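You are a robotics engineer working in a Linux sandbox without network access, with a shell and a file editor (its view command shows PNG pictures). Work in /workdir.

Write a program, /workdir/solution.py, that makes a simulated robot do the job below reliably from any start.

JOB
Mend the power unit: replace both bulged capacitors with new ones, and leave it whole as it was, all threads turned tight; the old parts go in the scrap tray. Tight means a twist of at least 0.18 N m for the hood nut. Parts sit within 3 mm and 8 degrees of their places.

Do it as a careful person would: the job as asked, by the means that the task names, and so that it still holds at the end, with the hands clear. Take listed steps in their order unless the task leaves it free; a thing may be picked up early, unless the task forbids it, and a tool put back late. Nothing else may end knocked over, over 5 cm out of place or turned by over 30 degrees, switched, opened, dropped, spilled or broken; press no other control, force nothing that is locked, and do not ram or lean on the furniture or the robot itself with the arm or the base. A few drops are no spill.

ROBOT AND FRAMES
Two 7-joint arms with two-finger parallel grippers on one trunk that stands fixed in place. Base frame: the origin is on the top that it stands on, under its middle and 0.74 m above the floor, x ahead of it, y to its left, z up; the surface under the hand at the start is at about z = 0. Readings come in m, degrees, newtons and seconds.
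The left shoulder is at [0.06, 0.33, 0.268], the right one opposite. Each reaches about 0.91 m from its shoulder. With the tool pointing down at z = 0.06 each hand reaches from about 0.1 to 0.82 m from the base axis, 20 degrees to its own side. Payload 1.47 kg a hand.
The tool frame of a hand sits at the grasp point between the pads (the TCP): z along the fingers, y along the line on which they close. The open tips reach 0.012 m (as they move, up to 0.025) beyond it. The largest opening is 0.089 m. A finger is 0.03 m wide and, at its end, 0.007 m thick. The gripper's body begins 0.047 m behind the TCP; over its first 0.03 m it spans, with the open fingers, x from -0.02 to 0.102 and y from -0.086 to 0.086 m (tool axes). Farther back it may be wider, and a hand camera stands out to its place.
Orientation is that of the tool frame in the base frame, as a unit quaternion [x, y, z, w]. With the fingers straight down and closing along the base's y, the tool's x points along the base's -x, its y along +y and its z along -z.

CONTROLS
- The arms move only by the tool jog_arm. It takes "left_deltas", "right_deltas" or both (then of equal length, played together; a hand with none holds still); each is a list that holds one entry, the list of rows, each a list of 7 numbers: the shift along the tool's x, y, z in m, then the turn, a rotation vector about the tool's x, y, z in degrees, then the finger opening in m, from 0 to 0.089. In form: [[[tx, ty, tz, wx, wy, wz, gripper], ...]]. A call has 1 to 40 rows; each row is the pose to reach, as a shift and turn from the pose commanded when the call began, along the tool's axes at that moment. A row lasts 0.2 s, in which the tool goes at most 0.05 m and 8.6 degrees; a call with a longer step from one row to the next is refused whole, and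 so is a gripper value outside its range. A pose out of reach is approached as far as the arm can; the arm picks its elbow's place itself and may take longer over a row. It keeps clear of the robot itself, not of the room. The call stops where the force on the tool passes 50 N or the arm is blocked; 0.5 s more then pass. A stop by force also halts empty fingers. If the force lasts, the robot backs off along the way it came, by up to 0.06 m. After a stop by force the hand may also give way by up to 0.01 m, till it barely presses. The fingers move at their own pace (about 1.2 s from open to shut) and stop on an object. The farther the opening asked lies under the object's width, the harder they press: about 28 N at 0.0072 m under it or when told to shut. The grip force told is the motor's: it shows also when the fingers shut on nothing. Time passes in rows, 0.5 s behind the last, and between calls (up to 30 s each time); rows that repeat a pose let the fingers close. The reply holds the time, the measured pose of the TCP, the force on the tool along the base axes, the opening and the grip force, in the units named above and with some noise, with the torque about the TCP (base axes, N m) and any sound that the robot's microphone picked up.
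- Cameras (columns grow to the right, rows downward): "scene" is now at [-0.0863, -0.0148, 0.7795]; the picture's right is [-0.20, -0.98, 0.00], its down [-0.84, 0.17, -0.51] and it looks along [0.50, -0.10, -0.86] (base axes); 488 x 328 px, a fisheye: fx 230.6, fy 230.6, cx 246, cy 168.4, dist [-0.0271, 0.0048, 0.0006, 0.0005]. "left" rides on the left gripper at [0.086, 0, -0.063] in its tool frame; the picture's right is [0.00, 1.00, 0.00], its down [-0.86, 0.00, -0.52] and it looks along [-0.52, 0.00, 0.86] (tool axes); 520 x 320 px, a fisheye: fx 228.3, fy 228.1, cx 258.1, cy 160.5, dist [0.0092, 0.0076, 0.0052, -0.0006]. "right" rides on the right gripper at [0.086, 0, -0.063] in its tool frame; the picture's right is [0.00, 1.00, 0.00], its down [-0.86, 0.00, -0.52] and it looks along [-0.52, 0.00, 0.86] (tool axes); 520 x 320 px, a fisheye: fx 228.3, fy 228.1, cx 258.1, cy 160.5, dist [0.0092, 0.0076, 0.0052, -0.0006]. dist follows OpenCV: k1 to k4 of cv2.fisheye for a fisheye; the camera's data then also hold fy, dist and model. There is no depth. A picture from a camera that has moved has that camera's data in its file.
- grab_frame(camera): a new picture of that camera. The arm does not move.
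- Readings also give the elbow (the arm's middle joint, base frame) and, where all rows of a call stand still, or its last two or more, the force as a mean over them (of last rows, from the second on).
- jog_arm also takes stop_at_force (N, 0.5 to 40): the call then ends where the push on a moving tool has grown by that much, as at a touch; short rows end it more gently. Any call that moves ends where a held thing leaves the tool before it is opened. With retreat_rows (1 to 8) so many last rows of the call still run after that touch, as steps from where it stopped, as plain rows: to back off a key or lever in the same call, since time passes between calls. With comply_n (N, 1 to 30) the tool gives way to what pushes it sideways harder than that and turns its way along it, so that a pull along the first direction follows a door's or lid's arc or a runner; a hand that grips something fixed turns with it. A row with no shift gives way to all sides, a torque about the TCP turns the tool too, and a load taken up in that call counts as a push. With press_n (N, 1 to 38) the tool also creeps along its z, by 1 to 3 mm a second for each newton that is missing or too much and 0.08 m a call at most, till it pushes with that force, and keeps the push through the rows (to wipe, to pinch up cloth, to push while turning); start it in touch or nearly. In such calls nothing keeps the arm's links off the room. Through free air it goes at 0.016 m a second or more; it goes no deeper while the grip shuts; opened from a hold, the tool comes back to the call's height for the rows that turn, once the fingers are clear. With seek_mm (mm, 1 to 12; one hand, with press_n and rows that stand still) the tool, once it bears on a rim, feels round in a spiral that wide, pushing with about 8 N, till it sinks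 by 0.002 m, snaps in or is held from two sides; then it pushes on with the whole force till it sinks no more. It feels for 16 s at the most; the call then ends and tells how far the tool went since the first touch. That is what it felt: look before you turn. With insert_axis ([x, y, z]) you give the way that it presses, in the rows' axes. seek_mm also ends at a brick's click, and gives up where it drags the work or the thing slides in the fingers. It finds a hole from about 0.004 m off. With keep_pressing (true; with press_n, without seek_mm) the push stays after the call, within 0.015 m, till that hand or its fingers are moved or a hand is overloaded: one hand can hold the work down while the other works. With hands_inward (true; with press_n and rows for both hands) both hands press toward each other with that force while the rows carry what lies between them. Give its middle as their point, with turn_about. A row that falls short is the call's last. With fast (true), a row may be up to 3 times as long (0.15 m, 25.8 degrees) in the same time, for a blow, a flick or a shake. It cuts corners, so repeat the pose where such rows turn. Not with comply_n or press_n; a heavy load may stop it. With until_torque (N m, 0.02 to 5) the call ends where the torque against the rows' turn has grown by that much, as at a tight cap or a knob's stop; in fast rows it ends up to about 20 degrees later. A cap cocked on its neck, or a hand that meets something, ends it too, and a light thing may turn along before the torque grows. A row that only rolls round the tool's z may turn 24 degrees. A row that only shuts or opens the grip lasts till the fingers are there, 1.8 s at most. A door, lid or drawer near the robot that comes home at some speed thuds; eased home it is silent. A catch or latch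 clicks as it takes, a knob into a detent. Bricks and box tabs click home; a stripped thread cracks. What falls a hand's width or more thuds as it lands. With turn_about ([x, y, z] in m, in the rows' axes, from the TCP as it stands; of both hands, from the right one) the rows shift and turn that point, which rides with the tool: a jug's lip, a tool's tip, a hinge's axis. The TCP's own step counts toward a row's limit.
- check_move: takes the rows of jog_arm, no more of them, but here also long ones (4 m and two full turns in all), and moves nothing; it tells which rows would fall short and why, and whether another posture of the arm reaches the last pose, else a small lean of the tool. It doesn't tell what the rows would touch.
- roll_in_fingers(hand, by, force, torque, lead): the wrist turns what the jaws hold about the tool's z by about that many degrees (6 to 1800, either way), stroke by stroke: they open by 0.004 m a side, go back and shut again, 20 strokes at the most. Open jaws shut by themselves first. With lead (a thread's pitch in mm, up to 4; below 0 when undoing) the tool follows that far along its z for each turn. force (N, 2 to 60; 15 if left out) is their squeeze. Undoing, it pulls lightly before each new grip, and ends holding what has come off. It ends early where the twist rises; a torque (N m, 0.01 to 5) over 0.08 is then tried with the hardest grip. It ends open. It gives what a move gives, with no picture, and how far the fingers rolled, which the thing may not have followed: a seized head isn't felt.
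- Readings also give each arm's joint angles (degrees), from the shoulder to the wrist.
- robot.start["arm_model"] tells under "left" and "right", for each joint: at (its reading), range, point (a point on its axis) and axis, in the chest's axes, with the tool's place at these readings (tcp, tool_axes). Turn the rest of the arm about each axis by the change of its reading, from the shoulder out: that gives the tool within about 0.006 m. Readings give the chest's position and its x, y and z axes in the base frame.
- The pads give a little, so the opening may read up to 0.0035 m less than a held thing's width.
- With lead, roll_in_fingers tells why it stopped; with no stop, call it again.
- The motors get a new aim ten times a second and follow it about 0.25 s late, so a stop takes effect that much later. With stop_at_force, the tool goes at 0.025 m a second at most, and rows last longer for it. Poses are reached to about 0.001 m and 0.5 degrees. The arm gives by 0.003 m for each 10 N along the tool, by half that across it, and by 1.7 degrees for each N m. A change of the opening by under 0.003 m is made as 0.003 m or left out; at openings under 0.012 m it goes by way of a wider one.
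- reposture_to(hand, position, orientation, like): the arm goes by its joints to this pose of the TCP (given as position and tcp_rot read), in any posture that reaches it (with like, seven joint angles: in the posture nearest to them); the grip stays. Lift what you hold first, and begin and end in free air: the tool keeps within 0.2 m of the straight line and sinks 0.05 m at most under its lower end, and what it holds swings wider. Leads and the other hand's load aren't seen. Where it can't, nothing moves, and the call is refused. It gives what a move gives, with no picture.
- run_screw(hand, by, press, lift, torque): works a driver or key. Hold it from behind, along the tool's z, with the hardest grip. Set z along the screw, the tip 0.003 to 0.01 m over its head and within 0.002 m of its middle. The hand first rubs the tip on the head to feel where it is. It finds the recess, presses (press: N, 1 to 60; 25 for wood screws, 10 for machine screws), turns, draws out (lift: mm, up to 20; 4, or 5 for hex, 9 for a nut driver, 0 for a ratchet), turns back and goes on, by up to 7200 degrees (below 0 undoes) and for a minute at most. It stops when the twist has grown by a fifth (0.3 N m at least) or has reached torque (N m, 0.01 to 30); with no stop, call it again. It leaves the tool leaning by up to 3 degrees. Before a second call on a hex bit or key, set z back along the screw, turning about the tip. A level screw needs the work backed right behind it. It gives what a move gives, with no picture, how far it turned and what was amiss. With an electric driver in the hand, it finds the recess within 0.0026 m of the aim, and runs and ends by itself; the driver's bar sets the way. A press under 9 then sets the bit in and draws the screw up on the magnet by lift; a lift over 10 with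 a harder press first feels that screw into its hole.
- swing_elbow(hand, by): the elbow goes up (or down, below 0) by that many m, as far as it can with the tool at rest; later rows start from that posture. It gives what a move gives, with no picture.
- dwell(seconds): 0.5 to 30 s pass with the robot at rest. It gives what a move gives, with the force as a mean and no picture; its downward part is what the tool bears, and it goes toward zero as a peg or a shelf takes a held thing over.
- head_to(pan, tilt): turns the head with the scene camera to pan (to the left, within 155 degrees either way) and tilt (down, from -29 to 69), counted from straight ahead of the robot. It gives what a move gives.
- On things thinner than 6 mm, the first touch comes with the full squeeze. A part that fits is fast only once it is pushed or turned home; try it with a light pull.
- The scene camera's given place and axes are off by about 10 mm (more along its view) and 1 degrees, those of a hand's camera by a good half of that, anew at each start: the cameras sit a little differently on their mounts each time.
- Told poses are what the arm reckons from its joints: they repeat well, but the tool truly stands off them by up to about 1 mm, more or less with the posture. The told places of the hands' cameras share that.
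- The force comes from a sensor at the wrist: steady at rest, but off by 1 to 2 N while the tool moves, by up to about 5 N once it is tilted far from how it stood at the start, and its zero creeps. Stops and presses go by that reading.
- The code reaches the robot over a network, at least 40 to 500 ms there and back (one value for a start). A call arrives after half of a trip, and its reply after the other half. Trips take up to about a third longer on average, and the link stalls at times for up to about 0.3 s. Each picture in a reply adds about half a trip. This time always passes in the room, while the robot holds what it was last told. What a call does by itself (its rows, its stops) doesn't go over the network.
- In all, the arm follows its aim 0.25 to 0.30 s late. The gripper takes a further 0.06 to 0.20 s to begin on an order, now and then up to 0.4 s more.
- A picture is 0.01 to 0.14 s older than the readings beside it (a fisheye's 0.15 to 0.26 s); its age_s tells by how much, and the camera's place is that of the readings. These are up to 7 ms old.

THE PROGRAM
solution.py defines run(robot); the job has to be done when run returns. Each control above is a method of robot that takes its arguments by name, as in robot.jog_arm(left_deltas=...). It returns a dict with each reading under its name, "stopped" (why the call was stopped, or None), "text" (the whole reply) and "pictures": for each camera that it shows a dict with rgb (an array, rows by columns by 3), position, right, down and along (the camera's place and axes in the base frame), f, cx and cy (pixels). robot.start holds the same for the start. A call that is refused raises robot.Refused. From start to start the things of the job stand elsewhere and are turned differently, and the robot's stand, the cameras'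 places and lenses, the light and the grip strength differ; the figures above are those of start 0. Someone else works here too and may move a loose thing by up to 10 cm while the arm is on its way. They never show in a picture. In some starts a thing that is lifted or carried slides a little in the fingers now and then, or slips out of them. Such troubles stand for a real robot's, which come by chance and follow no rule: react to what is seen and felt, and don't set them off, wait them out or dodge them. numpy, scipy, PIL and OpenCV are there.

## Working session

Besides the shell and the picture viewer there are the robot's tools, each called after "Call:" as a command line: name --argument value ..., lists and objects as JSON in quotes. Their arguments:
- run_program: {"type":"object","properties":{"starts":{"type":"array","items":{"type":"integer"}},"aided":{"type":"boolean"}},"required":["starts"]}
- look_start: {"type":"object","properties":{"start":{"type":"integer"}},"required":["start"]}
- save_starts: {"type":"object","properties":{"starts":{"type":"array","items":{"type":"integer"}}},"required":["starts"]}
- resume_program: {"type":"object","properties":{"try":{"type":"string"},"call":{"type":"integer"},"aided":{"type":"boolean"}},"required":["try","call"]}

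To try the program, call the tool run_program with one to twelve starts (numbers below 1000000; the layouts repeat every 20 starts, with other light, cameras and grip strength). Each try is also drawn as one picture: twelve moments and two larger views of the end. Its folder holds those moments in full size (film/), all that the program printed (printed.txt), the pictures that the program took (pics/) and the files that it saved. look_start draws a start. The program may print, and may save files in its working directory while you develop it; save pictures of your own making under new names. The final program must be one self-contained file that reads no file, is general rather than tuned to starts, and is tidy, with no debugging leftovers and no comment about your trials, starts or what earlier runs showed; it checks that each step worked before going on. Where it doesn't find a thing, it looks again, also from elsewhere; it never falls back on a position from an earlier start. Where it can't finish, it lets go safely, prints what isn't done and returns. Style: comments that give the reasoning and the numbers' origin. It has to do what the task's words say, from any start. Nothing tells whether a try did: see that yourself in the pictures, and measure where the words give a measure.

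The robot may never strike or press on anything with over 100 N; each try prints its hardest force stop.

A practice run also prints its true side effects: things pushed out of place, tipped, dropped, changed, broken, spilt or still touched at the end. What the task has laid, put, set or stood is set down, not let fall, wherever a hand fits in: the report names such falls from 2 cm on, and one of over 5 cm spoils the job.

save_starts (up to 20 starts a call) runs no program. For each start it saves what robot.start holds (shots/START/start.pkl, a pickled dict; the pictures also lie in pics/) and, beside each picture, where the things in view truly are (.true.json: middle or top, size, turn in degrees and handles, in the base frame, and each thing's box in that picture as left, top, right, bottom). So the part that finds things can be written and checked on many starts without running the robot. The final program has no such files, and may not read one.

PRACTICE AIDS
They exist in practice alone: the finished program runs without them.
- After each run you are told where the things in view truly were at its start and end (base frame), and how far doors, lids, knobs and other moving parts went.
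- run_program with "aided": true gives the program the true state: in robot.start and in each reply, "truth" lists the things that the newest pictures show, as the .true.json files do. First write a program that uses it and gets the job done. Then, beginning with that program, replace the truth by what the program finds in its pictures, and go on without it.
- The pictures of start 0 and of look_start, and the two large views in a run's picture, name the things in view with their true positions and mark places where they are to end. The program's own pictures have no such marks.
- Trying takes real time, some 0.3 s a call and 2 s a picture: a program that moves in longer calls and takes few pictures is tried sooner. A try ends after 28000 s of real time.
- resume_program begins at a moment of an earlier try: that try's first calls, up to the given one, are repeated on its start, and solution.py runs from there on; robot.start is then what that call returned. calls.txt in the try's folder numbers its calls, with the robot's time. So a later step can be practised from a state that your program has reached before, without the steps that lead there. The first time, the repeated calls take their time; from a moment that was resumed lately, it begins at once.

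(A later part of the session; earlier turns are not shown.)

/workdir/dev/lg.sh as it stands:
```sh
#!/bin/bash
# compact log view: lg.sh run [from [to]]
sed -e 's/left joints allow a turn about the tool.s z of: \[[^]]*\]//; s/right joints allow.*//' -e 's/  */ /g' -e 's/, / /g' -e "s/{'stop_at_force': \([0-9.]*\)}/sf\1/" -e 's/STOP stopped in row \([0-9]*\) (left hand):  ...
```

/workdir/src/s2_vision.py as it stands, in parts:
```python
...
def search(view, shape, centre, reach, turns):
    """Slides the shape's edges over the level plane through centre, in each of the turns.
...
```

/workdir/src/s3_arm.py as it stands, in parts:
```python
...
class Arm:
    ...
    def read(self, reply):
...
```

```bash
cd /workdir; W=330 dev/lg.sh 028_start169 205 275; ls runs/028_start169
```

```text
 [205] t=470.3 l10 p=[253.5 -81.9 135.4] yaw=-210.0 F=[0.3 0.4 0.1] Tz=0.0 w=0.0355 
 [206] t=475.9 l24 p=[268.3 -90.2 135.4] yaw=-34.8 F=[0.1 0.5 0.0] Tz=-0.02 w=0.0355 
 [207] t=477.8 l6 sf8 p=[268.3 -90.3 105.6] yaw=-34.8 F=[0.1 0.6 -0.2] Tz=-0.01 w=0.0355 
* standing 0.71 [268.67 -90.21 44. ] 140.37 141.00
 [209] t=479.3 l2 p=[268.5 -89.9 96.2] yaw=-39.2 F=[-0.1 0.4 -0.3] Tz=-0.01 w=0.0355 
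 [210] t=481.2 l6 sf7 p=[268.3 -90.1 66. ] yaw=-39.2 F=[-0.1 0.5 -0.2] Tz=-0.01 w=0.0355 
 [211] t=482.6 l1 p=[269.1 -89.6 66.1] yaw=-39.2 F=[0.2 0.7 0.3] Tz=-0.01 w=0.0248 
* held 0.92 [-0.15 0.31 22.1 ] -179.14 was [-0.06 0. 22.1 ] 179.52 free 0.95 [-0.05 0.07 22.32] [-0.69 0.65] 
 [213] t=487.8 l20 p=[348.7 78.3 155.5] yaw=88.8 F=[-0.5 0.5 -0.2] Tz=0.0 w=0.0248 
 [214] t=489.7 l6 sf8 p=[348.8 78.3 127.7] yaw=88.7 F=[0.0 0.6 0.0] Tz=-0.01 w=0.0248 
 [215] t=492.4 l10 sf8 p=[349. 78.1 81.4] yaw=88.7 F=[0.0 0.6 -0.3] Tz=0.0 w=0.0248 
 [216] t=493.6 l2 p=[348.9 78.1 81.3] yaw=88.7 F=[0.2 0.3 -0.4] Tz=0.0 w=0.0248 
* held 0.94 [-0.17 0.3 22.1 ] -179.18 was [-0.15 0.31 22.1 ] -179.14 free 0.94 [-0.14 0.31 22.09] [-0.08 0.02] 
* unit 0.77 [-0.26 -0.02 0. ] 0.005718
 [218] t=495.1 l2 p=[348.6 78.2 78.1] yaw=88.7 F=[0.2 0.5 -0.5] Tz=0.0 w=0.0248 
 [219] t=496.3 l2 p=[348.6 78.2 78.2] yaw=88.7 F=[0.1 0.6 -0.2] Tz=0.0 w=0.0248 
 [220] t=497.6 l7 sf3.5 p=[348.8 77.3 75.9] yaw=88.5 F=[-0.1 0.3 0.0] Tz=-0.01 w=0.0248 TOUCH r3
* touch [-0.36 -0.65 7.8 ] [-0.1 0.3 0. ]
 [221] t=500.4 l10 {'press_n': 18 'comply_n': 1} p=[349.7 77.3 73.8] yaw=89.7 lean=-0.4 F=[0.3 0.0 17.0] Tz=0.07 w=0.0248 
* pushed [ 0.54 -0.65 5.7 ] [ 0.3 0. 17. ]
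 [222] t=507.7 l2 {'press_n': 18 'seek_mm': 3} p=[352.9 77.1 71.4] yaw=-269.7 lean=-0.7 F=[-0.2 -0.6 0.3] Tz=0.1 w=0.0248 STOP stopped in row 2 (left hand): it sank and bears again or is held from two sides; the comm the left tool went since the first touch: [0.0032 -0.0001 -0.0025]
* sought [ 3.74 -0.85 3.3 ] [-0.2 -0.6 0.3]
 [223] t=508.9 l2 {'stop_at_force': np.float64(10.3)} p=[353.7 76.7 81. ] yaw=-269.9 lean=-0.9 F=[0.1 0.5 -0.5] Tz=-0.01 w=0.0248 
 [224] t=510.0 l2 p=[350.1 77.6 81.8] yaw=88.8 lean=-0.8 F=[0.1 0.0 -0.9] Tz=-0.01 w=0.0248 
 [225] t=511.2 l2 p=[349. 78.4 80.4] yaw=89.3 F=[0.1 0.3 -0.5] Tz=-0.01 w=0.0248 
* held 0.92 [-0.71 -0.01 22.08] 178.48 was [-0.17 0.3 22.1 ] -179.18 free 0.92 [-0.16 0.3 21.83] [-0.77 -0.75] 
* unit 0.76 [-0.35 0.12 -0. ] 0.002449
 [227] t=512.9 l2 p=[348.6 77.5 77.8] yaw=-268.8 F=[0.1 0.6 -0.7] Tz=0.0 w=0.0248 
 [228] t=514.1 l2 p=[348.6 77.5 77.7] yaw=-268.8 F=[0.0 0.5 -0.3] Tz=0.0 w=0.0248 
 [229] t=515.5 l7 sf3.5 p=[348.5 77.5 74.8] yaw=-268.8 F=[-0.2 0.5 0.2] Tz=0.0 w=0.0248 TOUCH r4
* touch [-0.37 0.08 6.72] [-0.2 0.5 0.2]
 [230] t=518.3 l10 {'press_n': 18 'comply_n': 1} p=[349.3 76.7 74.5] yaw=-268.5 F=[1.0 0.6 17.9] Tz=0.0 w=0.0248 
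* pushed [ 0.43 -0.72 6.42] [ 1. 0.6 17.9]
 [231] t=527.7 l2 {'press_n': 18 'seek_mm': 3} p=[352.5 77.8 68.1] yaw=-268.7 lean=-1.1 F=[0.3 -0.1 0.7] Tz=0.01 w=0.0248 STOP stopped in row 2 (left hand): it sank and bears again or is held from two sides; the comm the left tool went since the first touch: [0.0031 0.0012 -0.0063] heard: snap
* sought [3.63 0.38 0.02] [ 0.3 -0.1 0.7]
 [232] t=529.0 l1 p=[352.5 77.8 68. ] yaw=-268.7 lean=-1.2 F=[0.1 0.1 -0.2] Tz=0.0 w=0.0343 
 [233] t=530.2 l2 p=[355.8 77.6 107.9] yaw=-268.7 lean=-1.1 F=[0.3 0.3 -0.3] Tz=0.0 w=0.0343 
 [234] t=531.3 l2 p=[352.4 77.6 108.2] yaw=-268.9 F=[0.3 0.1 -0.3] Tz=0.0 w=0.0343 
* new 0.65 [2.23 0.23 0.16] -91.63 [3.38 0.85]
== 10 fit new capacitor 2 531.3
 [236] t=533.2 l4 p=[352.7 79.1 155.8] yaw=89.8 F=[0.4 0.8 -0.3] Tz=-0.01 w=0.0343 
 [237] t=534.3 l2 p=[348.6 79.5 155.3] yaw=89.8 F=[0.0 0.3 -0.3] Tz=-0.01 w=0.0343 
* sight 0.80 [ 0.05 -0.08 -0. ] 0.02662
 [239] t=537.0 l8 p=[ 372.4 -152.4 132.8] yaw=89.8 F=[0.1 0.6 -0.5] Tz=-0.01 w=0.0343 
 [240] t=538.2 l2 p=[ 374.5 -152.5 134.7] yaw=89.8 F=[0.1 0.4 -0.5] Tz=-0.01 w=0.0343 
* locate tray 0.99 [ 373.68 -172.39 32. ] 66.64 [ 0. -0. 1.]
 [242] t=540.2 l5 p=[269.5 -92.7 142.6] yaw=89.8 F=[0.1 0.6 -0.2] Tz=-0.01 w=0.0343 
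 [243] t=541.4 l2 p=[268.6 -93.2 135.7] yaw=89.8 F=[0.0 0.5 -0.3] Tz=0.0 w=0.0343 
* locate holder 0.77 [ 269.15 -125.68 24. ] -0.17 [0. 0. 1.]
* guesses ((0.95 127 [ 269. -160. 46.] False) (0.82 115 [ 351. -146. 23.] False))
 [245] t=550.2 l13 p=[ 212.8 -159.6 129.4] yaw=-180.4 lean=-4.5 F=[0.4 0.5 -0.7] Tz=0.0 w=0.0343 
 [246] t=551.4 l2 p=[ 213.1 -159.6 125.5] yaw=-180.2 F=[0.2 0.4 -0.7] Tz=-0.01 w=0.0343 
 [248] t=555.2 l14 p=[ 268. -104.4 125.6] yaw=89.8 F=[0.3 1.0 -0.3] Tz=-0.01 w=0.0343 
* cap 0.85 [ 269.18 -160.58 44.72] [-0.02 -0. 1. ] -23.36 False
 [250] t=565.2 l4 p=[ 268.6 -160.6 135.4] yaw=89.9 lean=-0.3 F=[-0.1 0.9 -0.3] Tz=-0.01 w=0.0376 
 [251] t=567.1 l6 sf8 p=[ 269. -160.1 107.4] yaw=89.9 lean=-0.3 F=[0.0 0.6 -0.1] Tz=0.0 w=0.0376 
* standing 0.86 [ 268.67 -161.03 44. ] -89.34 -93.00
 [253] t=568.6 l2 p=[ 268. -160.4 96.2] yaw=-269.1 F=[0.2 0.5 -0.2] Tz=-0.01 w=0.0376 
 [254] t=569.8 l2 p=[ 268.7 -161.2 96.2] yaw=-269.1 F=[0.3 0.7 -0.3] Tz=-0.01 w=0.0376 
 [255] t=571.7 l6 sf7 p=[ 268.4 -161.1 65.8] yaw=-269.1 lean=-0.3 F=[-0.1 0.7 -0.3] Tz=-0.01 w=0.0376 
 [256] t=573.1 l1 p=[ 268.6 -161.2 66.1] yaw=-269.1 F=[0.4 0.6 0.1] Tz=0.0 w=0.0248 
* held 0.75 [-0.5 0.45 22.1 ] -178.30 was [-0.08 0. 22.1 ] 179.77 free 0.77 [-0.06 0.04 22.4 ] [-1.66 0.86] 
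 [258] t=577.4 l16 p=[348.7 165.8 156.4] yaw=88.2 lean=-0.3 F=[0.2 0.5 -0.3] Tz=-0.02 w=0.0248 
 [259] t=578.5 l2 p=[349.4 165. 155.2] yaw=88.2 F=[0.3 0.5 -0.3] Tz=-0.01 w=0.0248 
 [260] t=580.5 l6 sf8 p=[350. 164.8 128.6] yaw=88.2 F=[0.1 0.4 -0.5] Tz=-0.01 w=0.0248 
 [261] t=583.2 l10 sf8 p=[350.2 165. 81.1] yaw=88.2 F=[0.4 0.8 -0.3] Tz=-0.01 w=0.0248 
 [262] t=584.4 l2 p=[350.3 164.9 81.3] yaw=88.2 F=[0.3 0.7 -0.3] Tz=-0.02 w=0.0248 
* held 0.92 [-0.44 0.44 22.1 ] -178.17 was [-0.5 0.45 22.1 ] -178.30 free 0.93 [-0.51 0.45 22.23] [-0.36 -0.04] 
* unit 0.49 [-0.52 -0.05 -0. ] -0.006263
 [264] t=585.9 l2 p=[349.4 165.5 77.9] yaw=88.2 F=[0.2 0.8 -0.5] Tz=-0.01 w=0.0248 
 [265] t=587.2 l7 sf3.5 p=[348.7 165. 76.1] yaw=88.2 F=[0.0 0.5 -0.1] Tz=-0.01 w=0.0248 TOUCH r3
* touch [-0.92 -0.59 8. ] [ 0. 0.5 -0.1]
 [266] t=589.9 l10 {'press_n': 18 'comply_n': 1} p=[349.2 164.9 74.1] yaw=88.9 F=[-0.9 -0.1 17.4] Tz=0.08 w=0.0248 
* pushed [-0.42 -0.69 6. ] [-0.9 -0.1 17.4]
 [267] t=606.9 l2 {'press_n': 18 'seek_mm': 3} p=[349.7 165. 70.7] yaw=84.3 lean=-0.8 F=[-2.8 4.6 9.6] Tz=0.03 w=0.0248 the left tool went since the first touch: [0.0003 0.0002 -0.0031]
* sought [ 0.08 -0.59 2.6 ] [-2.8 4.6 9.6]
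 [268] t=608.6 l1 p=[349.6 165. 70.7] yaw=84.4 lean=-1.0 F=[0.3 0.6 -0.5] Tz=-0.01 w=0.0343 
 [269] t=609.8 l2 p=[349.6 163.4 106.4] yaw=84.4 lean=-0.9 F=[0.6 0.7 -0.5] Tz=0.0 w=0.0343 
 [270] t=610.9 l2 p=[349.6 164.8 111. ] yaw=84.4 lean=0.3 F=[0.7 0.7 -0.4] Tz=-0.01 w=0.0343 
* new 0.69 [ 0.14 -0.72 3.4 ] -91.93 [ 0.14 -0.17]
== 11 put the clamp bar back 610.9
 [272] t=613.0 l5 p=[350. 79.4 155.7] yaw=89.8 F=[0.6 0.5 -0.2] Tz=-0.01 w=0.0343 
 [273] t=614.1 l2 p=[349.1 80.1 155.7] yaw=89.8 F=[0.2 0.9 -0.4] Tz=-0.01 w=0.0343 
* sight 0.75 [ 0.01 0.2 -0. ] 0.02964
 [275] t=617.2 l10 p=[343.3 430.4 134.3] yaw=89.8 F=[0.4 0.7 -0.2] Tz=-0.02 w=0.0343 
calls.txt
film
film.png
log.txt
pics
printed.txt
solution.py
states.txt
views.pkl
```

```bash
cd /workdir; grep -n "^==\|^\* new\|^\* back\|FAULT\|fault\|drop" runs/028_start169/log.txt | cut -c1-200; cat runs/028_start169/printed.txt | head -40
```

```text
3:== 0 clear the right arm away 0
5:== 1 find the unit 4.1
21:== 2 take the left nut off 26.6
48:== 3 take the right nut off 123.7
71:== DROP right nut [ 21.  90. 135.]
108:== 4 take the hood off 252.7
131:== 5 take the clamp bar off 287.3
153:== 6 tell the bulged capacitors 318.1
171:== 7 scrap bulged capacitor 1 336.1
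197:== 8 scrap bulged capacitor 2 367.7
222:== 9 fit new capacitor 1 399.1
315:* new 0.65 [2.23 0.23 0.16] -91.63 [3.38 0.85]
316:== 10 fit new capacitor 2 531.3
365:* new 0.69 [ 0.14 -0.72  3.4 ] -91.93 [ 0.14 -0.17]
366:== 11 put the clamp bar back 610.9
385:== DROP clamp bar [  1.  12. 140.]
397:* back clamp bar [-5.46 35.95  3.02] 10.88
464:* back clamp bar [ 0.66 -0.01  2.  ] -0.09941
465:== 12 put the hood back 733.7
496:* back hood [ 0.47 -0.96  2.3 ] 0.22
497:== 13 put the left nut back 772.0
570:== DROP left nut [-55. 295. 114.]
596:  File "solution.py", line 2242, in faulty
END Dropped the part slipped out of the fingers 834.8 ['take off: the part slipped out of the fingers', 'put back: the part slipped out of the fingers', 'put back: the unit is not where it was', 'put back: the unit is not where it was', 'put back: the unit is not where it was', 'put back: the unit is not where it was']
```

```bash
cd /workdir; cat > dev/capstats.py <<'E'
import glob,re,sys
for d in sorted(glob.glob('runs/02[0-8]_start*'))+sorted(glob.glob('runs/0[3-9][0-9]_start*'))+sorted(glob.glob('runs/029_start*')):
    try: L=open(d+'/log.txt').read().split('\n')
    except: continue
    step=None; out={}
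    for l in L:
        m=re.match(r'== (\d+) ',l)
        if m: step=int(m.group(1))
        if step in (9,10):
            if re.match(r'\* (touch|pushed|sought)',l):
                v=re.search(r'\[([^\]]*)\]',l).group(1).split()
                out.setdefault(step,[]).append(l.split()[1][0]+'(%.1f %.1f %.1f)'%tuple(map(float,v)))
            if 'heard' in l and ('press_n' in l or 'sf3.5' in l or "3.5" in l): out.setdefault(step,[]).append(l.split('heard:')[1].strip()[:12].upper())
            if l.startswith('* new'): out.setdefault(step,[]).append(re.sub(' +',' ',l[2:]))
    for s in out: print(d[5:].replace('_start','/'),s,' '.join(out[s]))
E
python3 dev/capstats.py > /tmp/cs.txt; wc -l /tmp/cs.txt; grep -c "s(" /tmp/cs.txt; grep -vc SNAP /tmp/cs.txt; echo; grep "s(" /tmp/cs.txt | cut -c1-260; echo; grep -v SNAP /tmp/cs.txt | cut -c1-200
```

```text
102 /tmp/cs.txt
8
2

020/108 9 t(-0.6 -0.5 7.9) p(-1.2 -0.5 5.8) SNAP s(-2.2 -0.4 -0.1) new 0.67 [-0.49 0.34 -0.12] -90.82 [-2.47 -1.94]
022/106 10 t(-0.8 -0.6 8.2) p(-0.8 -1.2 5.8) s(-1.3 3.1 0.8) new 0.33 [ 0.94 -2.08 5.82] -96.65 [-0.26 -1.15] t(0.6 -0.2 7.9) SNAP p(0.6 -0.4 -0.4) new 0.70 [ 0.87 0.05 -0.6 ] -91.08 [-0.75 -0.72]
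024/126 10 t(-0.5 -0.2 7.4) p(-0.5 0.3 4.8) s(2.6 -2.2 1.7) new 0.66 [ 1.82 -2.42 2.64] -91.21 [ 2.95 -4.97]
024/132 10 t(0.1 -0.3 8.0) p(0.2 -0.3 5.4) SNAP s(0.2 1.5 0.2) new 0.80 [ 0.72 1.35 -0.51] -91.29 [-0.65 3.27]
026/140 10 t(-0.4 -0.2 10.3) p(0.4 -0.0 8.7) s(0.1 -3.9 8.7) t(0.0 -0.3 12.9) p(-0.2 -1.1 12.6) s(-3.1 -2.3 8.8) t(-0.2 -0.2 12.1) p(0.3 -1.5 11.6) s(1.2 -1.8 7.3) new 0.25 [0.15 0.7 0.36] -87.73 [ 0.12 -0.45] t(-0.2 -0.5 7.2) SNAP p(0.1 -0.5 -0.2) new 0.65 [ 
028/164 10 t(-1.0 0.6 7.4) p(-0.3 0.4 5.0) SNAP s(-0.9 1.3 -0.1) new 0.69 [-0.14 1.36 0.41] -91.30 [-1.1 4.13]
028/169 9 t(-0.4 -0.7 7.8) p(0.5 -0.7 5.7) s(3.7 -0.8 3.3) t(-0.4 0.1 6.7) p(0.4 -0.7 6.4) SNAP s(3.6 0.4 0.0) new 0.65 [2.23 0.23 0.16] -91.63 [3.38 0.85]
028/169 10 t(-0.9 -0.6 8.0) p(-0.4 -0.7 6.0) s(0.1 -0.6 2.6) new 0.69 [ 0.14 -0.72 3.4 ] -91.93 [ 0.14 -0.17]

024/126 10 t(-0.5 -0.2 7.4) p(-0.5 0.3 4.8) s(2.6 -2.2 1.7) new 0.66 [ 1.82 -2.42 2.64] -91.21 [ 2.95 -4.97]
028/169 10 t(-0.9 -0.6 8.0) p(-0.4 -0.7 6.0) s(0.1 -0.6 2.6) new 0.69 [ 0.14 -0.72 3.4 ] -91.93 [ 0.14 -0.17]
```

```bash
cd /workdir; grep -v "s(" /tmp/cs.txt | cut -c1-130 | sed 's/new //' 
```

```text
020/100 9 t(-0.1 -0.4 7.4) SNAP p(-0.1 -0.2 -0.3) 0.56 [ 0.64 -0.47 0.15] -92.51 [-1.26 0.17]
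020/101 9 t(-0.6 0.3 7.8) SNAP p(-0.2 -0.5 -0.2) 0.66 [-0.01 1.47 -1.34] -91.21 [ 0.1 -1.76]
020/101 10 t(0.1 -0.9 7.3) SNAP p(-0.1 -1.8 -0.2) 0.66 [ 0.44 -0.07 -1.03] -91.52 [-0.33 -0.97]
020/102 9 t(-0.2 0.2 8.0) SNAP p(-0.5 -1.4 0.0) 0.76 [-0.14 2.04 -2.3 ] -90.33 [-0.16 -1.29]
020/102 10 t(0.1 -0.5 8.1) SNAP p(-0.2 -0.7 -0.4) 0.79 [ 0.12 0.98 -1.63] -90.92 [-0.42 -0.48]
020/103 9 t(-0.4 -0.3 7.7) SNAP p(-0.4 -0.2 -0.1) 0.67 [ 0.14 0.85 -1.38] -91.19 [-0.36 -0.12]
020/103 10 t(-0.4 -0.3 7.0) SNAP p(-0.2 -0.5 -1.2) 0.76 [ 0.03 0.44 -1.1 ] -91.69 [-0.61 0.04]
020/104 9 t(0.1 -0.1 7.2) SNAP p(-0.5 -0.0 -0.5) 0.62 [ 0.09 -0.27 -0.88] -90.86 [-0.11 -0.11]
020/104 10 t(-0.0 -0.2 7.9) SNAP p(-0.0 -0.3 -0.1) 0.71 [ 0.39 0.37 -0.8 ] -90.04 [-0.17 0.37]
020/105 9 t(-0.1 -0.8 7.9) SNAP p(-0.2 -1.2 -0.1) 0.65 [-0.06 0.02 -0.87] -90.71 [-0.43 -0.25]
020/105 10 t(-0.4 -0.8 8.1) SNAP p(-0.4 -1.3 0.2) 0.76 [-0.05 0.5 -1. ] -90.40 [-0.29 -1.32]
020/106 9 t(-0.3 -0.8 8.1) SNAP p(0.2 -0.8 0.1) 0.57 [ 0.32 -0.12 -0.28] -91.76 [-0.43 -1.17]
020/106 10 t(0.3 -0.5 7.7) SNAP p(0.2 -1.0 -0.2) 0.70 [ 0.58 0.01 -0.29] -92.17 [-0.74 -0.59]
020/107 9 t(-0.7 -0.2 7.4) SNAP p(-0.7 -0.1 -0.3) 0.60 [ 0. 0.96 -1.3 ] -91.15 [-0.66 -0.77]
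020/107 10 t(-0.7 -0.3 7.5) SNAP p(-0.9 -0.7 -0.4) 0.73 [-0.2 0.94 -1.66] -90.59 [-0.37 -0.66]
020/108 10 t(-0.7 -0.7 8.0) SNAP p(0.7 -0.3 0.1) 0.75 [ 0.37 1.77 -2.11] -90.36 [ 0.69 -0.54]
020/109 9 t(-0.2 -0.4 8.0) SNAP p(-0.5 -0.5 0.3) 0.66 [-0.12 0.34 -1.06] -90.26 [-0.37 0.21]
020/109 10 t(0.0 -0.2 7.8) SNAP p(-0.2 -0.3 -0.2) 0.72 [ 0.21 0.09 -0.69] -91.64 [-0.51 0.31]
020/110 9 t(-0.1 0.1 8.1) SNAP p(-0.1 -0.8 -0.2) 0.65 [-0.27 0. -1.2 ] -90.93 [-0.32 0.41]
020/110 10 t(0.2 -0.5 7.5) SNAP p(0.3 -0.6 0.3) 0.75 [ 0.19 0.3 -0.86] -90.88 [-0.22 -0.08]
020/111 9 t(0.2 -0.8 7.6) SNAP p(0.2 -1.1 0.1) 0.69 [ 0.6 -0.15 -1.1 ] -90.29 [-0.29 0.5 ]
022/106 9 t(-0.1 -0.6 8.0) SNAP p(0.3 -0.6 -0.0) 0.57 [ 0.6 -0.61 -0.05] -92.85 [-0.85 -0.8 ]
022/109 9 t(-0.1 -0.3 7.7) SNAP p(-0.4 0.0 0.0) 0.62 [ 0.35 -0.15 -0.2 ] -91.69 [-0.69 0.14]
022/109 10 t(-0.4 -0.4 7.6) SNAP p(-0.1 -0.8 0.0) 0.68 [ 0.21 -0.23 -0.51] -91.67 [-0.43 0.05]
022/111 9 t(-0.3 -0.2 7.7) SNAP p(-0.1 -0.3 -0.1) 0.65 [ 0.05 -0.02 -0.6 ] -90.65 [-0.32 -0.02]
022/111 10 t(-0.2 -0.6 8.1) SNAP p(-0.5 -0.8 -0.0) 0.75 [ 0.08 -0.09 -0.31] -90.95 [-0.53 0.28]
022/112 9 t(-0.4 -0.3 7.8) SNAP p(-0.2 -0.5 -0.1) 0.75 [-0.58 2.43 -2.85] -88.75 [ 0.62 -0.51]
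022/112 10 t(-0.4 -0.8 8.2) SNAP p(-0.3 -0.9 -0.1) 0.84 [-0.36 1.4 -1.85] -90.10 [ 0.23 -0.45]
022/113 9 t(-0.4 -0.5 8.3) SNAP p(-0.1 -0.5 -0.1) 0.66 [ 0.03 1.34 -1.8 ] -90.87 [-0.79 -1.07]
022/113 10 t(0.2 -0.6 6.9) SNAP p(0.0 -0.5 0.4) 0.70 [ 0.08 0.39 -0.46] -90.17 [-0.22 -0.6 ]
022/114 9 t(-0.1 -0.8 7.7) SNAP p(-0.3 -1.0 -0.6) 0.53 [ 0.62 -1.46 0.66] -93.33 [-1.52 0.6 ]
022/114 10 t(-0.6 -0.7 8.0) SNAP p(-0.8 -1.3 0.0) 0.62 [-0.36 0.67 -0.88] -90.17 [-0.33 -1.38]
022/115 9 t(-0.1 -0.1 7.7) SNAP p(0.1 -0.4 -0.1) 0.59 [ 0.37 0.48 -1.21] -90.86 [-0.45 -0.85]
022/115 10 t(-0.4 -0.4 8.4) SNAP p(-0.6 -1.0 0.3) 0.71 [-0.61 1.38 -1.27] -89.60 [ 0.2 -1.04]
022/116 9 t(-0.1 -0.9 8.2) SNAP p(-0.1 -0.7 0.1) 0.58 [ 0.22 -0.79 0.21] -91.66 [-0.86 0.31]
022/116 10 t(-0.2 -0.7 8.2) SNAP p(-0.2 -0.7 0.2) 0.70 [ 0.22 -0. -0.51] -91.37 [-0.73 -0.08]
022/117 9 t(-0.3 -0.8 7.4) SNAP p(-0.3 -0.6 -0.5) 0.56 [ 0.45 -0.04 0.07] -92.11 [-0.84 -0.5 ]
022/117 10 t(-0.6 -0.1 7.8) SNAP p(-0.7 -0.8 -0.4) 0.66 [-0.03 -0.29 -0.39] -92.79 [-1.08 -0.23]
022/119 9 t(-0.3 -0.5 7.0) SNAP p(-0.2 -0.6 -0.6) 0.68 [-0.09 -0.29 -0.3 ] -91.51 [-0.08 -0.27]
022/119 10 t(-0.1 0.0 7.3) SNAP p(-0.3 0.0 -0.3) 0.72 [ 0.29 0.31 -0.5 ] -91.11 [-0.42 0.76]
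024/122 9 t(-0.4 -0.6 8.2) SNAP p(0.2 -1.1 -0.0) 0.65 [-0.23 0.59 -1.53] -90.42 [-0.07 -0.29]
024/122 10 t(-0.6 -0.6 8.0) SNAP p(-0.5 -0.6 -0.2) 0.73 [-0.11 -0.08 -0.73] -91.45 [-0.34 -0.28]
024/123 9 t(0.3 -0.8 9.2) SNAP p(0.5 -1.8 1.1) 0.69 [ 0.15 0.67 -0.98] -89.77 [-0.24 0.47]
024/124 9 t(0.0 -0.4 8.2) SNAP p(0.0 -0.9 -0.3) 0.66 [-0.09 1.41 -2.03] -90.74 [-0.15 -0.64]
024/124 10 t(-0.1 -0.5 8.1) SNAP p(0.2 -0.5 0.2) 0.73 [-0.13 1.92 -2.24] -90.55 [ 0.23 -1.42]
024/126 9 t(-0.4 -0.6 8.4) SNAP p(-0.3 -0.9 0.2) 0.58 [ 0.13 0.48 -0.9 ] -91.25 [-0.58 -0.73]
024/128 9 t(0.1 -0.2 6.9) SNAP p(0.2 -0.7 -0.3) 0.76 [ 0.39 -0.28 -0.32] -91.17 [-0.29 0.19]
024/128 10 t(0.2 -0.1 7.1) SNAP p(0.0 -0.6 0.0) 0.85 [ 0.06 -0.11 -0.93] -90.25 [-0.18 0.18]
024/131 9 t(-0.3 -0.6 7.7) SNAP p(-0.2 -0.4 -0.2) 0.58 [ 0.58 0.51 -0.59] -92.24 [-0.79 -1.13]
024/131 10 t(-0.5 -0.7 8.1) SNAP p(-0.2 -0.7 0.4) 0.62 [ 0.43 0.78 -0.73] -91.88 [-0.7 -0.29]
024/132 9 t(-0.3 0.2 8.1) SNAP p(0.0 -0.7 0.2) 0.73 [ 0.16 -0.01 -0.6 ] -90.39 [-0.35 0.65]
024/135 9 t(-0.2 -0.4 8.1) SNAP p(-0.2 -0.5 -0.2) 0.62 [ 0.16 1.02 -1.34] -90.70 [-0.18 -0.75]
024/135 10 t(-0.1 -0.4 7.2) SNAP p(-0.2 -0.5 -0.3) 0.68 [ 0.33 0.64 -0.79] -91.02 [-0.84 -0.3 ]
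024/138 9 t(-0.2 -0.0 7.6) SNAP p(0.0 -0.1 -0.4) 0.65 [ 0.13 0.57 -0.53] -91.32 [-0.21 -0.31]
024/138 10 t(-0.1 -0.1 7.5) SNAP p(-0.1 0.1 -0.3) 0.68 [ 0.6 0.99 -1.24] -90.76 [-0.52 -0.68]
024/139 9 t(0.3 -0.8 8.0) SNAP p(0.4 -0.9 -0.2) 0.58 [ 0.87 -0.35 -0.07] -93.12 [-1.18 -0.62]
024/139 10 t(-0.7 0.4 8.2) p(0.4 -5.8 2.9) t(0.3 -0.6 8.0) SNAP p(0.6 -0.8 -0.1) 0.64 [ 0.56 -0.41 0.23] -93.16 [-1.06 -0.27]
026/140 9 t(-0.1 -0.2 8.0) SNAP p(0.1 -0.2 -0.3) 0.52 [ 0.34 0.19 -0.05] -91.84 [-1.21 -1.04]
026/141 9 t(-0.3 -0.3 8.4) SNAP p(-0.1 -0.3 -0.0) 0.67 [ 0.1 0.37 -0.84] -91.14 [-0.38 0.18]
026/141 10 t(-0.6 -0.5 8.4) SNAP p(-0.3 -0.7 -0.2) 0.75 [-0.02 -0.18 -0.64] -91.37 [-0.52 -0.01]
026/145 9 t(-0.7 -0.5 7.6) SNAP p(-0.6 -0.7 -0.2) 0.67 [-0.6 1.11 -1.96] -90.50 [-0.35 -0.38]
026/145 10 t(-0.4 -0.5 7.1) SNAP p(-0.7 -0.8 -0.6) 0.72 [-0.57 0.61 -1.37] -90.15 [ 0.04 -1.54]
026/146 9 t(-0.4 -0.3 7.5) SNAP p(-0.2 -0.2 -0.2) 0.60 [ 0.26 -0.23 -0.23] -91.92 [-0.91 -0.33]
026/147 9 t(0.0 -0.5 7.9) SNAP p(-0.3 -0.7 -0.2) 0.57 [ 0.67 -0.55 -0.33] -93.16 [-1.35 0.09]
026/147 10 t(0.4 -0.3 8.2) SNAP p(0.6 -0.2 -0.1) 0.62 [ 0.56 0.06 -0.42] -93.03 [-0.52 0.1 ]
026/149 9 t(-0.6 -0.8 7.9) SNAP p(-0.3 -1.3 0.0) 0.62 [-0.17 0.18 -1.28] -91.01 [-0.21 -0.33]
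026/149 10 t(-0.3 -0.1 8.2) SNAP p(-0.4 -0.7 -0.1) 0.76 [-0.03 0.94 -1.01] -90.54 [-0.12 0.13]
026/150 9 t(-0.3 -0.2 7.7) SNAP p(-0.6 -0.0 -0.2) 0.55 [ 0.48 -0.05 -0.28] -92.11 [-1.06 0.09]
026/150 10 t(-0.5 -0.3 6.9) SNAP p(-0.4 -0.5 -0.1) 0.67 [ 0. -0.35 0.17] -91.44 [-0.8 -0.27]
026/155 9 t(-0.3 -0.3 8.1) SNAP p(-0.5 -1.0 -0.0) 0.63 [-0.05 0.64 -1.06] -90.71 [-0.54 -0.98]
026/155 10 t(-0.1 -0.4 7.7) SNAP p(-0.1 -0.4 -0.2) 0.71 [ 0. 1.51 -1.69] -91.29 [-0.21 -0.83]
026/157 9 t(-0.2 -0.7 7.9) SNAP p(-0.1 -0.7 0.0) 0.64 [ 0.43 -0.32 -0.52] -91.89 [-0.94 -0.03]
026/157 10 t(-0.4 -0.5 7.9) SNAP p(-0.2 -0.8 -0.1) 0.66 [ 0.04 -0.22 -0.81] -92.28 [-0.92 -0.08]
028/160 9 t(-0.1 -0.4 8.6) SNAP p(0.1 -1.2 0.4) 0.63 [ 0.4 -0.34 -0.12] -91.86 [-0.49 -0.03]
028/160 10 t(0.1 -0.5 8.0) SNAP p(-0.0 -0.6 -0.2) 0.70 [ 0.25 -0.38 0.15] -91.24 [-0.5 -0.25]
028/164 9 t(-0.4 -0.9 8.1) SNAP p(-0.2 -0.8 0.3) 0.65 [ 0.42 -0.58 -0.51] -91.42 [-0.7 0.27]
028/166 9 t(-0.3 -0.4 8.0) SNAP p(-0.1 -1.0 0.1) 0.65 [-0. 0.98 -1.04] -90.05 [-0.05 0.08]
028/166 10 t(-0.3 -0.9 8.2) SNAP p(-0.4 -1.3 0.2) 0.74 [-0.15 -0.31 -0.9 ] -90.43 [-0.37 0. ]
028/167 9 t(-0.3 -0.0 7.4) SNAP p(0.2 -0.1 0.0) 0.57 [ 0.69 1.9 -1.65] -91.48 [-1.03 -2.06]
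028/167 10 t(0.1 -0.1 8.1) SNAP p(0.3 -0.5 -0.1) 0.62 [ 0.48 0.84 -0.23] -91.96 [-0.95 -0.43]
028/168 9 t(0.2 -0.3 7.2) SNAP p(0.6 -0.4 -0.2) 0.76 [ 0.18 0.02 -0.89] -89.35 [0.52 0. ]
028/168 10 t(0.3 -0.5 7.2) SNAP p(0.2 -0.4 0.1) 0.79 [ 0.23 0.1 -1.13] -91.07 [-0.34 0.35]
028/171 9 t(-0.5 0.1 7.9) SNAP p(-0.6 -0.9 -0.2) 0.53 [ 0.02 0.11 -0.44] -92.01 [-0.82 -0.05]
028/171 10 t(-0.1 -0.9 7.8) SNAP p(-0.8 -0.9 -0.2) 0.62 [ 0.15 0.24 -0.78] -91.20 [-0.59 -0.11]
028/173 9 t(-0.0 -0.8 7.5) SNAP p(-0.2 -1.3 0.2) 0.60 [ 0.31 0.51 -1.17] -91.03 [-0.47 -0.89]
028/173 10 t(0.1 0.1 7.6) SNAP p(0.2 0.1 -0.6) 0.72 [-0.04 1.76 -1.42] -90.74 [-0.14 -1.54]
028/175 9 t(0.1 -0.3 7.3) SNAP p(-0.0 -0.4 -0.2) 0.65 [-0.28 1.37 -1.33] -89.48 [-0.16 -0.67]
028/175 10 t(-0.3 -0.4 7.8) SNAP p(-0.2 -0.6 -0.1) 0.65 [ 0.13 1.22 -1.83] -91.11 [-0.23 -0.8 ]
028/176 9 t(-0.7 0.5 8.2) SNAP p(-0.0 -0.8 0.0) 0.59 [ 0.24 0.78 -0.33] -91.54 [-0.39 -1.54]
028/176 10 t(-0.5 -0.6 7.4) SNAP p(-0.3 -0.5 0.0) 0.63 [ 0.25 0.64 -0.48] -91.91 [-0.48 -1.03]
028/178 9 t(0.2 -0.4 8.3) SNAP p(0.1 -0.5 0.2) 0.65 [ 0. 0.99 -1.69] -90.90 [-0.28 0.51]
028/178 10 t(-0.0 -0.9 8.1) SNAP p(0.3 -0.9 0.0) 0.77 [-0.08 0.67 -1.36] -89.78 [ 0.18 -0.07]
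028/179 9 t(0.2 -0.6 8.1) SNAP p(-0.1 -0.8 -0.0) 0.56 [ 0.59 0.13 -0.45] -93.12 [-1.5 -0.7]
028/179 10 t(0.5 -1.0 6.8) SNAP p(0.1 -1.1 -0.2) 0.76 [ 0.41 -0.29 -0.41] -91.24 [-0.25 -0.35]
```

```bash
cd /workdir; grep -h "heard" runs/02[0-8]*/log.txt | sed 's/.*heard: *//' | cut -c1-60 | sort | uniq -c | sort -rn; sed -n 1,81p src/hooks.py
```

```text
    129 pop
    100 snap
     27 thud
# ---------------------------------------------------------------------------- DEV HOOKS
import sys, pickle, base64, zlib, traceback, time
np.set_printoptions(suppress=True, linewidth=250, precision=2)
def _f(x):
    if isinstance(x, (float, np.floating)): return f'{x:.4g}' if abs(x) < 0.1 else f'{x:.2f}'
    if isinstance(x, dict): return '{' + ', '.join(f'{k}: {_f(v)}' for k, v in x.items()) + '}'
    if isinstance(x, (list, tuple)): return '(' + ', '.join(_f(v) for v in x) + ')'
    return str(x)
class Spy:
    def __init__(s, robot, n0=0):
        s._r, s.start, s.Refused, s.n, s.t, s.truth, s.seen = robot, robot.start, robot.Refused, n0, 0, None, {}
    def __getattr__(s, name):
        def call(**kw):
            r = getattr(s._r, name)(**kw); s.n += 1
            s.t = r.get('time_s', s.t)
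            assert s.t < CAP_T, 'time cap'
            if r.get('truth'): s.truth = r['truth']
            side = 'right' if 'right_deltas' in kw else 'left'
            opt = {k: v for k, v in kw.items() if not k.endswith('deltas')}
            extra = [l for l in r['text'].split('\n') if not l.startswith(('left_', 'right_', 'time_s', 'chest', 'head pan', 'stopped', 'taken', 'truth'))]
            if name == 'check_move': print(f'  [{s.n}] check', r['text'][:150].replace('\n', ' '))
            elif name == 'grab_frame': print(f'  [{s.n}] t={s.t} pic')
            else:
                R = Rotation.from_quat(r[side + '_tcp_rot']).as_matrix()
                rows = len(kw[side + '_deltas'][0]) if side + '_deltas' in kw else ''
                print(f"  [{s.n}] t={s.t} {side[0]}{rows} {opt or ''} p={np.round(np.array(r[side+'_position'])*1000,1)} yaw={heading(R[:,1])-90:.1f} lean={np.degrees(np.arctan2(R[2,0],-R[2,2])):.1f} F={r[side+'_contact_force']} Tz={r[side+'_wrist_torque'][2]} w={r[side+'_gripper_width']} q={np.round(r[side+'_joint angles']).astype(int)} {'STOP ' + str(r['stopped'])[:90] if r['stopped'] else ''}", *[e[:160] for e in extra])
            sys.stdout.flush()
            return r
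        return call
Job.note = lambda self, *w: print('*', *[_f(x) for x in w])
_look, _views = Job.look, []
def _spied_look(self):
    v = _look(self)
    _views.append(dict(n=self.robot.n, tool=(v.tool.p, v.tool.R), mount=(self.mount.p, self.mount.R), truth=self.robot.truth,
                       unit=self.unit and (self.unit.p, self.unit.R), w=self.arm.width))
    pickle.dump(_views, open('views.pkl', 'wb'))
    return v
Job.look = _spied_look
def _pack(x):
    if isinstance(x, Pose): return ('@P', x.p.tolist(), x.R.tolist())
    if isinstance(x, Stance): return ('@S', x.p.tolist(), float(x.yaw), float(x.lean))
    if isinstance(x, np.ndarray): return ('@A', x.tolist())
    if isinstance(x, np.generic): return x.item()
    if isinstance(x, dict): return {k: _pack(v) for k, v in x.items()}
    if isinstance(x, list): return [_pack(v) for v in x]
    if isinstance(x, tuple): return ('@T', [_pack(v) for v in x])
    return x
def _unpack(x):
    if isinstance(x, tuple) and x and x[0] == '@P': return Pose(x[1], np.array(x[2]))
    if isinstance(x, tuple) and x and x[0] == '@S': return Stance(np.array(x[1]), x[2], x[3])
    if isinstance(x, tuple) and x and x[0] == '@A': return np.array(x[1])
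    if isinstance(x, tuple) and x and x[0] == '@T': return tuple(_unpack(v) for v in x[1])
    if isinstance(x, dict): return {k: _unpack(v) for k, v in x.items()}
    if isinstance(x, list): return [_unpack(v) for v in x]
    return x
def checkpoint(job, k):
    st = dict(step=k, n=job.robot.n, job=_pack({a: b for a, b in job.__dict__.items() if a not in ('robot', 'arm')}),
              arm=_pack({a: getattr(job.arm, a) for a in ('aim', 'opening', 'holding')}))
    open('states.txt', 'a').write(repr(st) + '\n')
def restore(robot, st):
    job = Job.__new__(Job); job.robot = robot; job.arm = Arm(robot, 'left')
    job.__dict__.update(_unpack(st['job'])); job.arm.__dict__.update(_unpack(st['arm']))
    return job
STATE, TRIES, CAP_T = None, 3, 1400
def dev_run(robot, body):
    out = sys.stdout; sys.stdout = open('log.txt', 'w'); msg = 'END ok'
    print('*', __import__('os').getcwd())
    spy = Spy(robot, STATE['n'] if STATE else 0)
    try:
        body(restore(spy, STATE) if STATE else Job(spy))
    except Exception as e:
        traceback.print_exc(file=sys.stdout); msg = f'END {type(e).__name__} {e}'[:200]
    print(msg, spy.t); sys.stdout.close(); sys.stdout = out
    print(msg, spy.t, [l.strip()[:70] for l in open('log.txt') if l[0] not in ' *=ETD<\n'][:6])
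START = int(__import__('os').getcwd().split('start')[-1]) if 'start' in __import__('os').getcwd() else -1
def do_steps(job, which=range(99)):
    for k, (name, step, *args) in enumerate(job.steps()):
        if k not in which or STATE and k < STATE['step']: continue
        print('==', k, name, job.robot.t); checkpoint(job, k)
        job.attempt(step, *args, tries=TRIES)
    checkpoint(job, 99)
```

```bash
cd /workdir; cat > dev/matestats.py <<'E'
import glob,re,sys
steps=[int(a) for a in sys.argv[1].split(',')]
for d in sorted(glob.glob('runs/0[2-9][0-9]_start*')):
    if len(sys.argv)>2 and d[5:8]<sys.argv[2]: continue
    try: L=open(d+'/log.txt').read().split('\n')
    except: continue
    step=None; out={}
    for l in L:
        m=re.match(r'== (\d+) ',l)
        if m: step=int(m.group(1))
        if step in steps:
            if re.match(r'\* (touch|pushed|sought|back)',l):
                v=re.search(r'\[([^\]]*)\]',l).group(1).split()
                out.setdefault(step,[]).append(l.split()[1][0]+'(%.1f %.1f %.1f)'%tuple(map(float,v)))
    if out: print(d[5:].replace('_start','/'),' | '.join(f'{s}: '+' '.join(out[s]) for s in out))
E
python3 dev/matestats.py 11,12 | cut -c1-210; head -c 600 runs/028_start169/calls.txt
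```

```text
020/101 11: t(-0.4 0.1 22.6) p(0.1 0.1 -0.1) b(0.1 -0.2 -0.0) | 12: t(0.2 -0.1 0.2) b(0.7 -0.2 0.2)
020/102 11: t(-0.5 -0.5 22.4) p(0.0 -0.4 -0.6) b(0.2 -1.1 -0.6) | 12: t(-0.2 0.1 14.6) p(0.5 -0.4 -0.3) b(0.7 -0.5 -0.3)
020/103 11: t(-0.2 0.2 0.1) b(0.4 2.6 0.1) | 12: t(-0.2 0.5 15.6) p(0.6 -0.2 -0.2) b(0.5 0.2 -0.2)
020/104 11: t(0.2 -0.1 -0.2) b(0.5 -1.4 -0.2) | 12: t(-0.1 0.1 0.3) b(0.6 -0.6 0.3)
020/105 11: t(0.2 -0.6 -0.2) b(0.6 -1.4 -0.2) | 12: t(-0.2 0.1 0.1) b(0.5 -0.2 0.1)
020/106 11: t(0.6 -0.5 0.3) b(0.8 -0.1 0.4) | 12: t(0.5 -0.4 0.2) b(0.7 -0.4 0.2)
020/107 11: t(0.1 -0.2 -0.6) b(0.7 -1.7 -0.7) | 12: t(0.1 0.2 0.8) b(0.8 -0.6 0.8)
020/108 11: t(-0.2 0.4 23.0) p(-0.1 0.1 2.1) b(0.1 -0.1 2.0) | 12: t(0.1 -0.8 0.3) b(0.7 -1.2 0.3)
020/109 11: t(0.3 -0.1 0.3) b(0.4 4.8 0.3) b(0.5 11.0 0.3) t(0.6 -0.9 24.9) p(0.9 -0.4 21.5) t(0.5 -0.5 23.9) p(0.7 -0.8 19.6) t(0.2 -0.3 22.4) p(0.7 -0.4 17.9) t(0.5 -0.3 20.6) p(0.7 -0.5 17.2) t(0.1 -0.2 24.7
020/110 11: t(0.6 -0.3 -0.1) b(0.2 -1.1 -0.0) | 12: t(-0.0 -0.1 0.0) b(0.1 -0.1 0.0)
022/106 11: t(0.3 -0.0 -0.4) b(0.2 0.0 -0.3) | 12: t(-0.1 0.3 0.5) b(0.2 -0.1 0.5)
022/109 11: t(0.0 -0.1 -0.1) b(0.3 -0.7 -0.1) | 12: t(-0.4 0.1 0.1) b(0.3 -0.5 0.1)
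022/111 11: t(0.5 -0.3 -0.1) b(0.5 -0.1 -0.1) | 12: t(0.3 0.1 0.1) b(0.5 -0.1 0.1)
022/112 11: t(0.1 -0.2 -0.2) b(0.3 -0.0 -0.2) | 12: t(-0.1 0.1 -0.0) b(-0.3 -0.0 0.0)
022/113 11: t(-0.1 0.1 -0.7) b(0.2 -0.5 -0.6) | 12: t(0.0 -0.1 0.3) b(0.7 -0.6 0.3)
022/114 11: t(0.0 -0.0 23.2) p(0.2 0.2 0.1) b(0.5 -0.2 0.1) | 12: t(-0.3 -0.4 0.5) b(0.5 -0.5 0.5)
022/115 11: t(0.1 0.1 -0.3) b(0.6 -0.3 -0.3) | 12: t(-0.1 0.3 0.4) b(0.7 -0.2 0.4)
022/116 11: t(0.1 0.0 25.6) p(-0.2 0.7 7.1) p(0.5 0.1 2.2) b(0.1 0.4 2.5) | 12: t(-0.3 0.1 0.5) b(0.1 -0.2 0.5)
022/117 11: t(-0.1 -0.4 -0.1) b(0.4 -0.0 -0.2) | 12: t(-0.1 0.0 0.3) b(0.8 -0.1 0.3)
022/119 11: t(-0.1 -0.4 23.1) p(0.1 -0.5 0.0) b(0.3 -0.8 0.0) | 12: t(0.1 0.3 0.2) b(0.6 -0.2 0.2)
024/122 11: t(0.2 0.1 -0.2) b(0.3 -0.0 -0.2) | 12: t(-0.1 0.1 0.3) b(0.1 -0.0 0.3)
024/124 11: t(0.0 -0.2 23.0) p(0.5 -0.0 -0.3) b(0.8 -0.1 -0.2) | 12: t(-0.3 0.2 0.4) b(-0.3 -0.1 0.4)
024/128 11: t(0.7 -0.4 -0.2) b(0.6 -0.5 -0.2) | 12: t(-0.1 0.1 0.2) b(-0.4 -0.1 0.2)
024/131 11: t(-0.9 -0.4 -0.0) b(-0.2 -0.4 -0.1) | 12: t(-0.3 0.2 0.1) b(0.3 -0.2 0.1)
024/132 11: t(0.7 -0.4 24.1) p(-0.0 0.0 11.5) p(0.3 -0.9 0.1) b(0.4 -0.6 0.0) | 12: t(-0.4 0.3 2.9) p(0.1 -0.1 2.8) s(-0.4 1.0 1.9) b(-0.8 -0.4 -0.0)
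024/135 11: t(0.1 -0.1 0.3) b(0.5 -0.2 0.3) | 12: t(0.5 0.2 14.7) p(0.2 -0.1 0.1) b(0.6 -0.2 0.1)
024/138 11: t(-0.2 -0.3 3.8) p(-0.3 -0.9 1.3) b(0.1 -0.5 1.7) | 12: t(0.4 -0.1 0.8) b(0.6 -0.6 0.8)
024/139 11: t(0.7 -0.3 0.3) b(0.1 -0.3 0.3) | 12: t(0.3 0.1 0.3) b(0.3 0.1 0.3)
026/140 11: b(-0.1 0.6 24.5) t(0.4 -0.2 0.2) b(0.6 -0.1 0.1) | 12: t(0.0 -0.3 -0.1) b(0.7 -0.8 -0.1)
026/141 11: t(0.1 -0.3 0.5) b(0.6 -0.5 0.5)
026/145 11: t(0.2 0.2 0.7) b(0.4 0.0 0.7) | 12: t(-0.6 0.0 1.6) b(-0.1 -0.7 1.6)
026/147 11: t(0.1 0.0 -0.0) b(0.5 -0.4 -0.0) | 12: t(-0.4 0.4 0.4) b(-0.1 0.0 0.4)
026/150 11: t(0.2 0.0 -0.2) b(0.6 -0.3 -0.1) | 12: t(0.1 -0.4 0.7) b(0.3 -0.4 0.7)
026/155 11: t(0.5 -0.1 0.5) b(0.3 0.1 0.3) | 12: t(0.3 -0.2 0.4) b(0.9 -0.5 0.4)
026/157 11: t(0.1 -0.2 30.8) p(-0.1 0.3 30.3) s(-0.8 -6.2 8.1) b(-3.0 -0.5 14.0) b(-2.6 -0.3 14.0) t(0.4 -0.4 -0.0) b(0.3 -0.4 -0.1) | 12: t(0.5 -0.2 0.0) b(0.9 -0.3 0.0)
028/160 11: b(0.8 -0.5 -0.3) | 12: t(-0.2 -0.6 0.5) b(0.0 -0.7 0.5)
028/164 11: t(-0.1 0.2 0.3) b(0.4 0.1 0.3) | 12: t(0.0 0.4 0.7) b(0.5 0.0 0.7)
028/166 11: b(-4.5 335.7 -59.0) t(0.0 -0.2 5.0) p(0.6 -0.5 1.6) b(0.5 -0.4 1.9) | 12: t(-0.0 0.1 0.6) b(0.2 -0.1 0.6)
028/167 11: t(-0.3 -0.8 2.5) p(0.8 -1.3 1.8) b(1.0 -0.4 0.8) | 12: b(8.7 145.5 8.6) b(8.9 145.5 8.1) b(5.8 139.7 8.2) b(5.5 138.8 8.4) b(2.8 134.8 8.3)
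028/168 11: t(0.3 -0.3 -0.0) b(-0.0 -0.6 -0.0) | 12: t(-0.6 0.3 4.9) p(0.4 -0.6 4.9) s(-0.4 -1.1 4.5) t(0.1 0.4 0.3) b(0.3 -0.4 0.3)
028/169 11: b(-5.5 36.0 3.0) t(0.7 0.6 3.1) p(0.8 -0.2 1.7) b(0.7 -0.0 2.0) | 12: t(0.1 0.4 3.9) p(0.6 -1.2 2.3) b(0.5 -1.0 2.3)
028/171 11: t(0.3 -0.1 1.0) b(0.4 -0.3 1.0) | 12: b(-5.3 203.5 -17.7) t(0.1 0.2 0.5) b(0.5 -0.4 0.5)
028/173 11: t(0.1 0.2 -0.2) b(0.0 0.0 -0.1) | 12: t(-0.2 0.6 0.3) b(-0.3 0.1 0.3)
028/175 11: t(-0.0 -0.1 0.0) b(-0.0 -0.2 0.0) | 12: t(0.5 -0.2 0.5) b(0.6 -0.4 0.5)
028/176 11: b(-0.2 -0.3 -0.1) | 12: t(0.2 0.3 7.6) p(0.3 -0.1 7.4) s(-1.4 -0.9 7.1) t(0.0 -0.2 5.1) p(0.4 -0.4 5.0) s(-0.4 -0.8 4.3) t(-0.0 0.2 -0.1) b(0.4 -0.3 -0.1)
028/178 11: b(-3.0 335.1 -59.0) t(0.2 -0.1 -0.1) b(0.2 -0.5 0.0) | 12: t(0.3 -0.3 0.6) b(0.2 -0.9 0.6)
028/179 11: t(-0.3 0.1 -0.1) b(0.0 0.1 -0.1) | 12: t(-0.3 0.3 0.5) b(0.1 0.2 0.5)
1 4.1 s jog_arm
2 9.6 s jog_arm
3 9.8 s grab_frame
4 16.0 s jog_arm
5 16.2 s grab_frame
6 19.2 s jog_arm
7 19.4 s grab_frame
8 21.2 s jog_arm
9 21.4 s grab_frame
10 24.8 s jog_arm
11 25.0 s grab_frame
12 26.6 s jog_arm
13 26.8 s grab_frame
14 32.5 s jog_arm
15 32.7 s grab_frame
16 35.1 s jog_arm
17 35.3 s grab_frame
18 36.6 s jog_arm
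19 38.4 s jog_arm
20 44.4 s jog_arm
21 51.6 s jog_arm
22 59.5 s jog_arm
23 66.7 s jog_arm
24 73.6 s jog_arm
25 80.6 s jog_arm
26 87.7 s jog_arm
27 94.9 s jog_arm
28 96.1 s jog_arm
29 103.9 s jog_arm
30 105.4 s jog_arm
31 106.6 s jog_arm
32 112.9 s jog_arm
33 114.1
```

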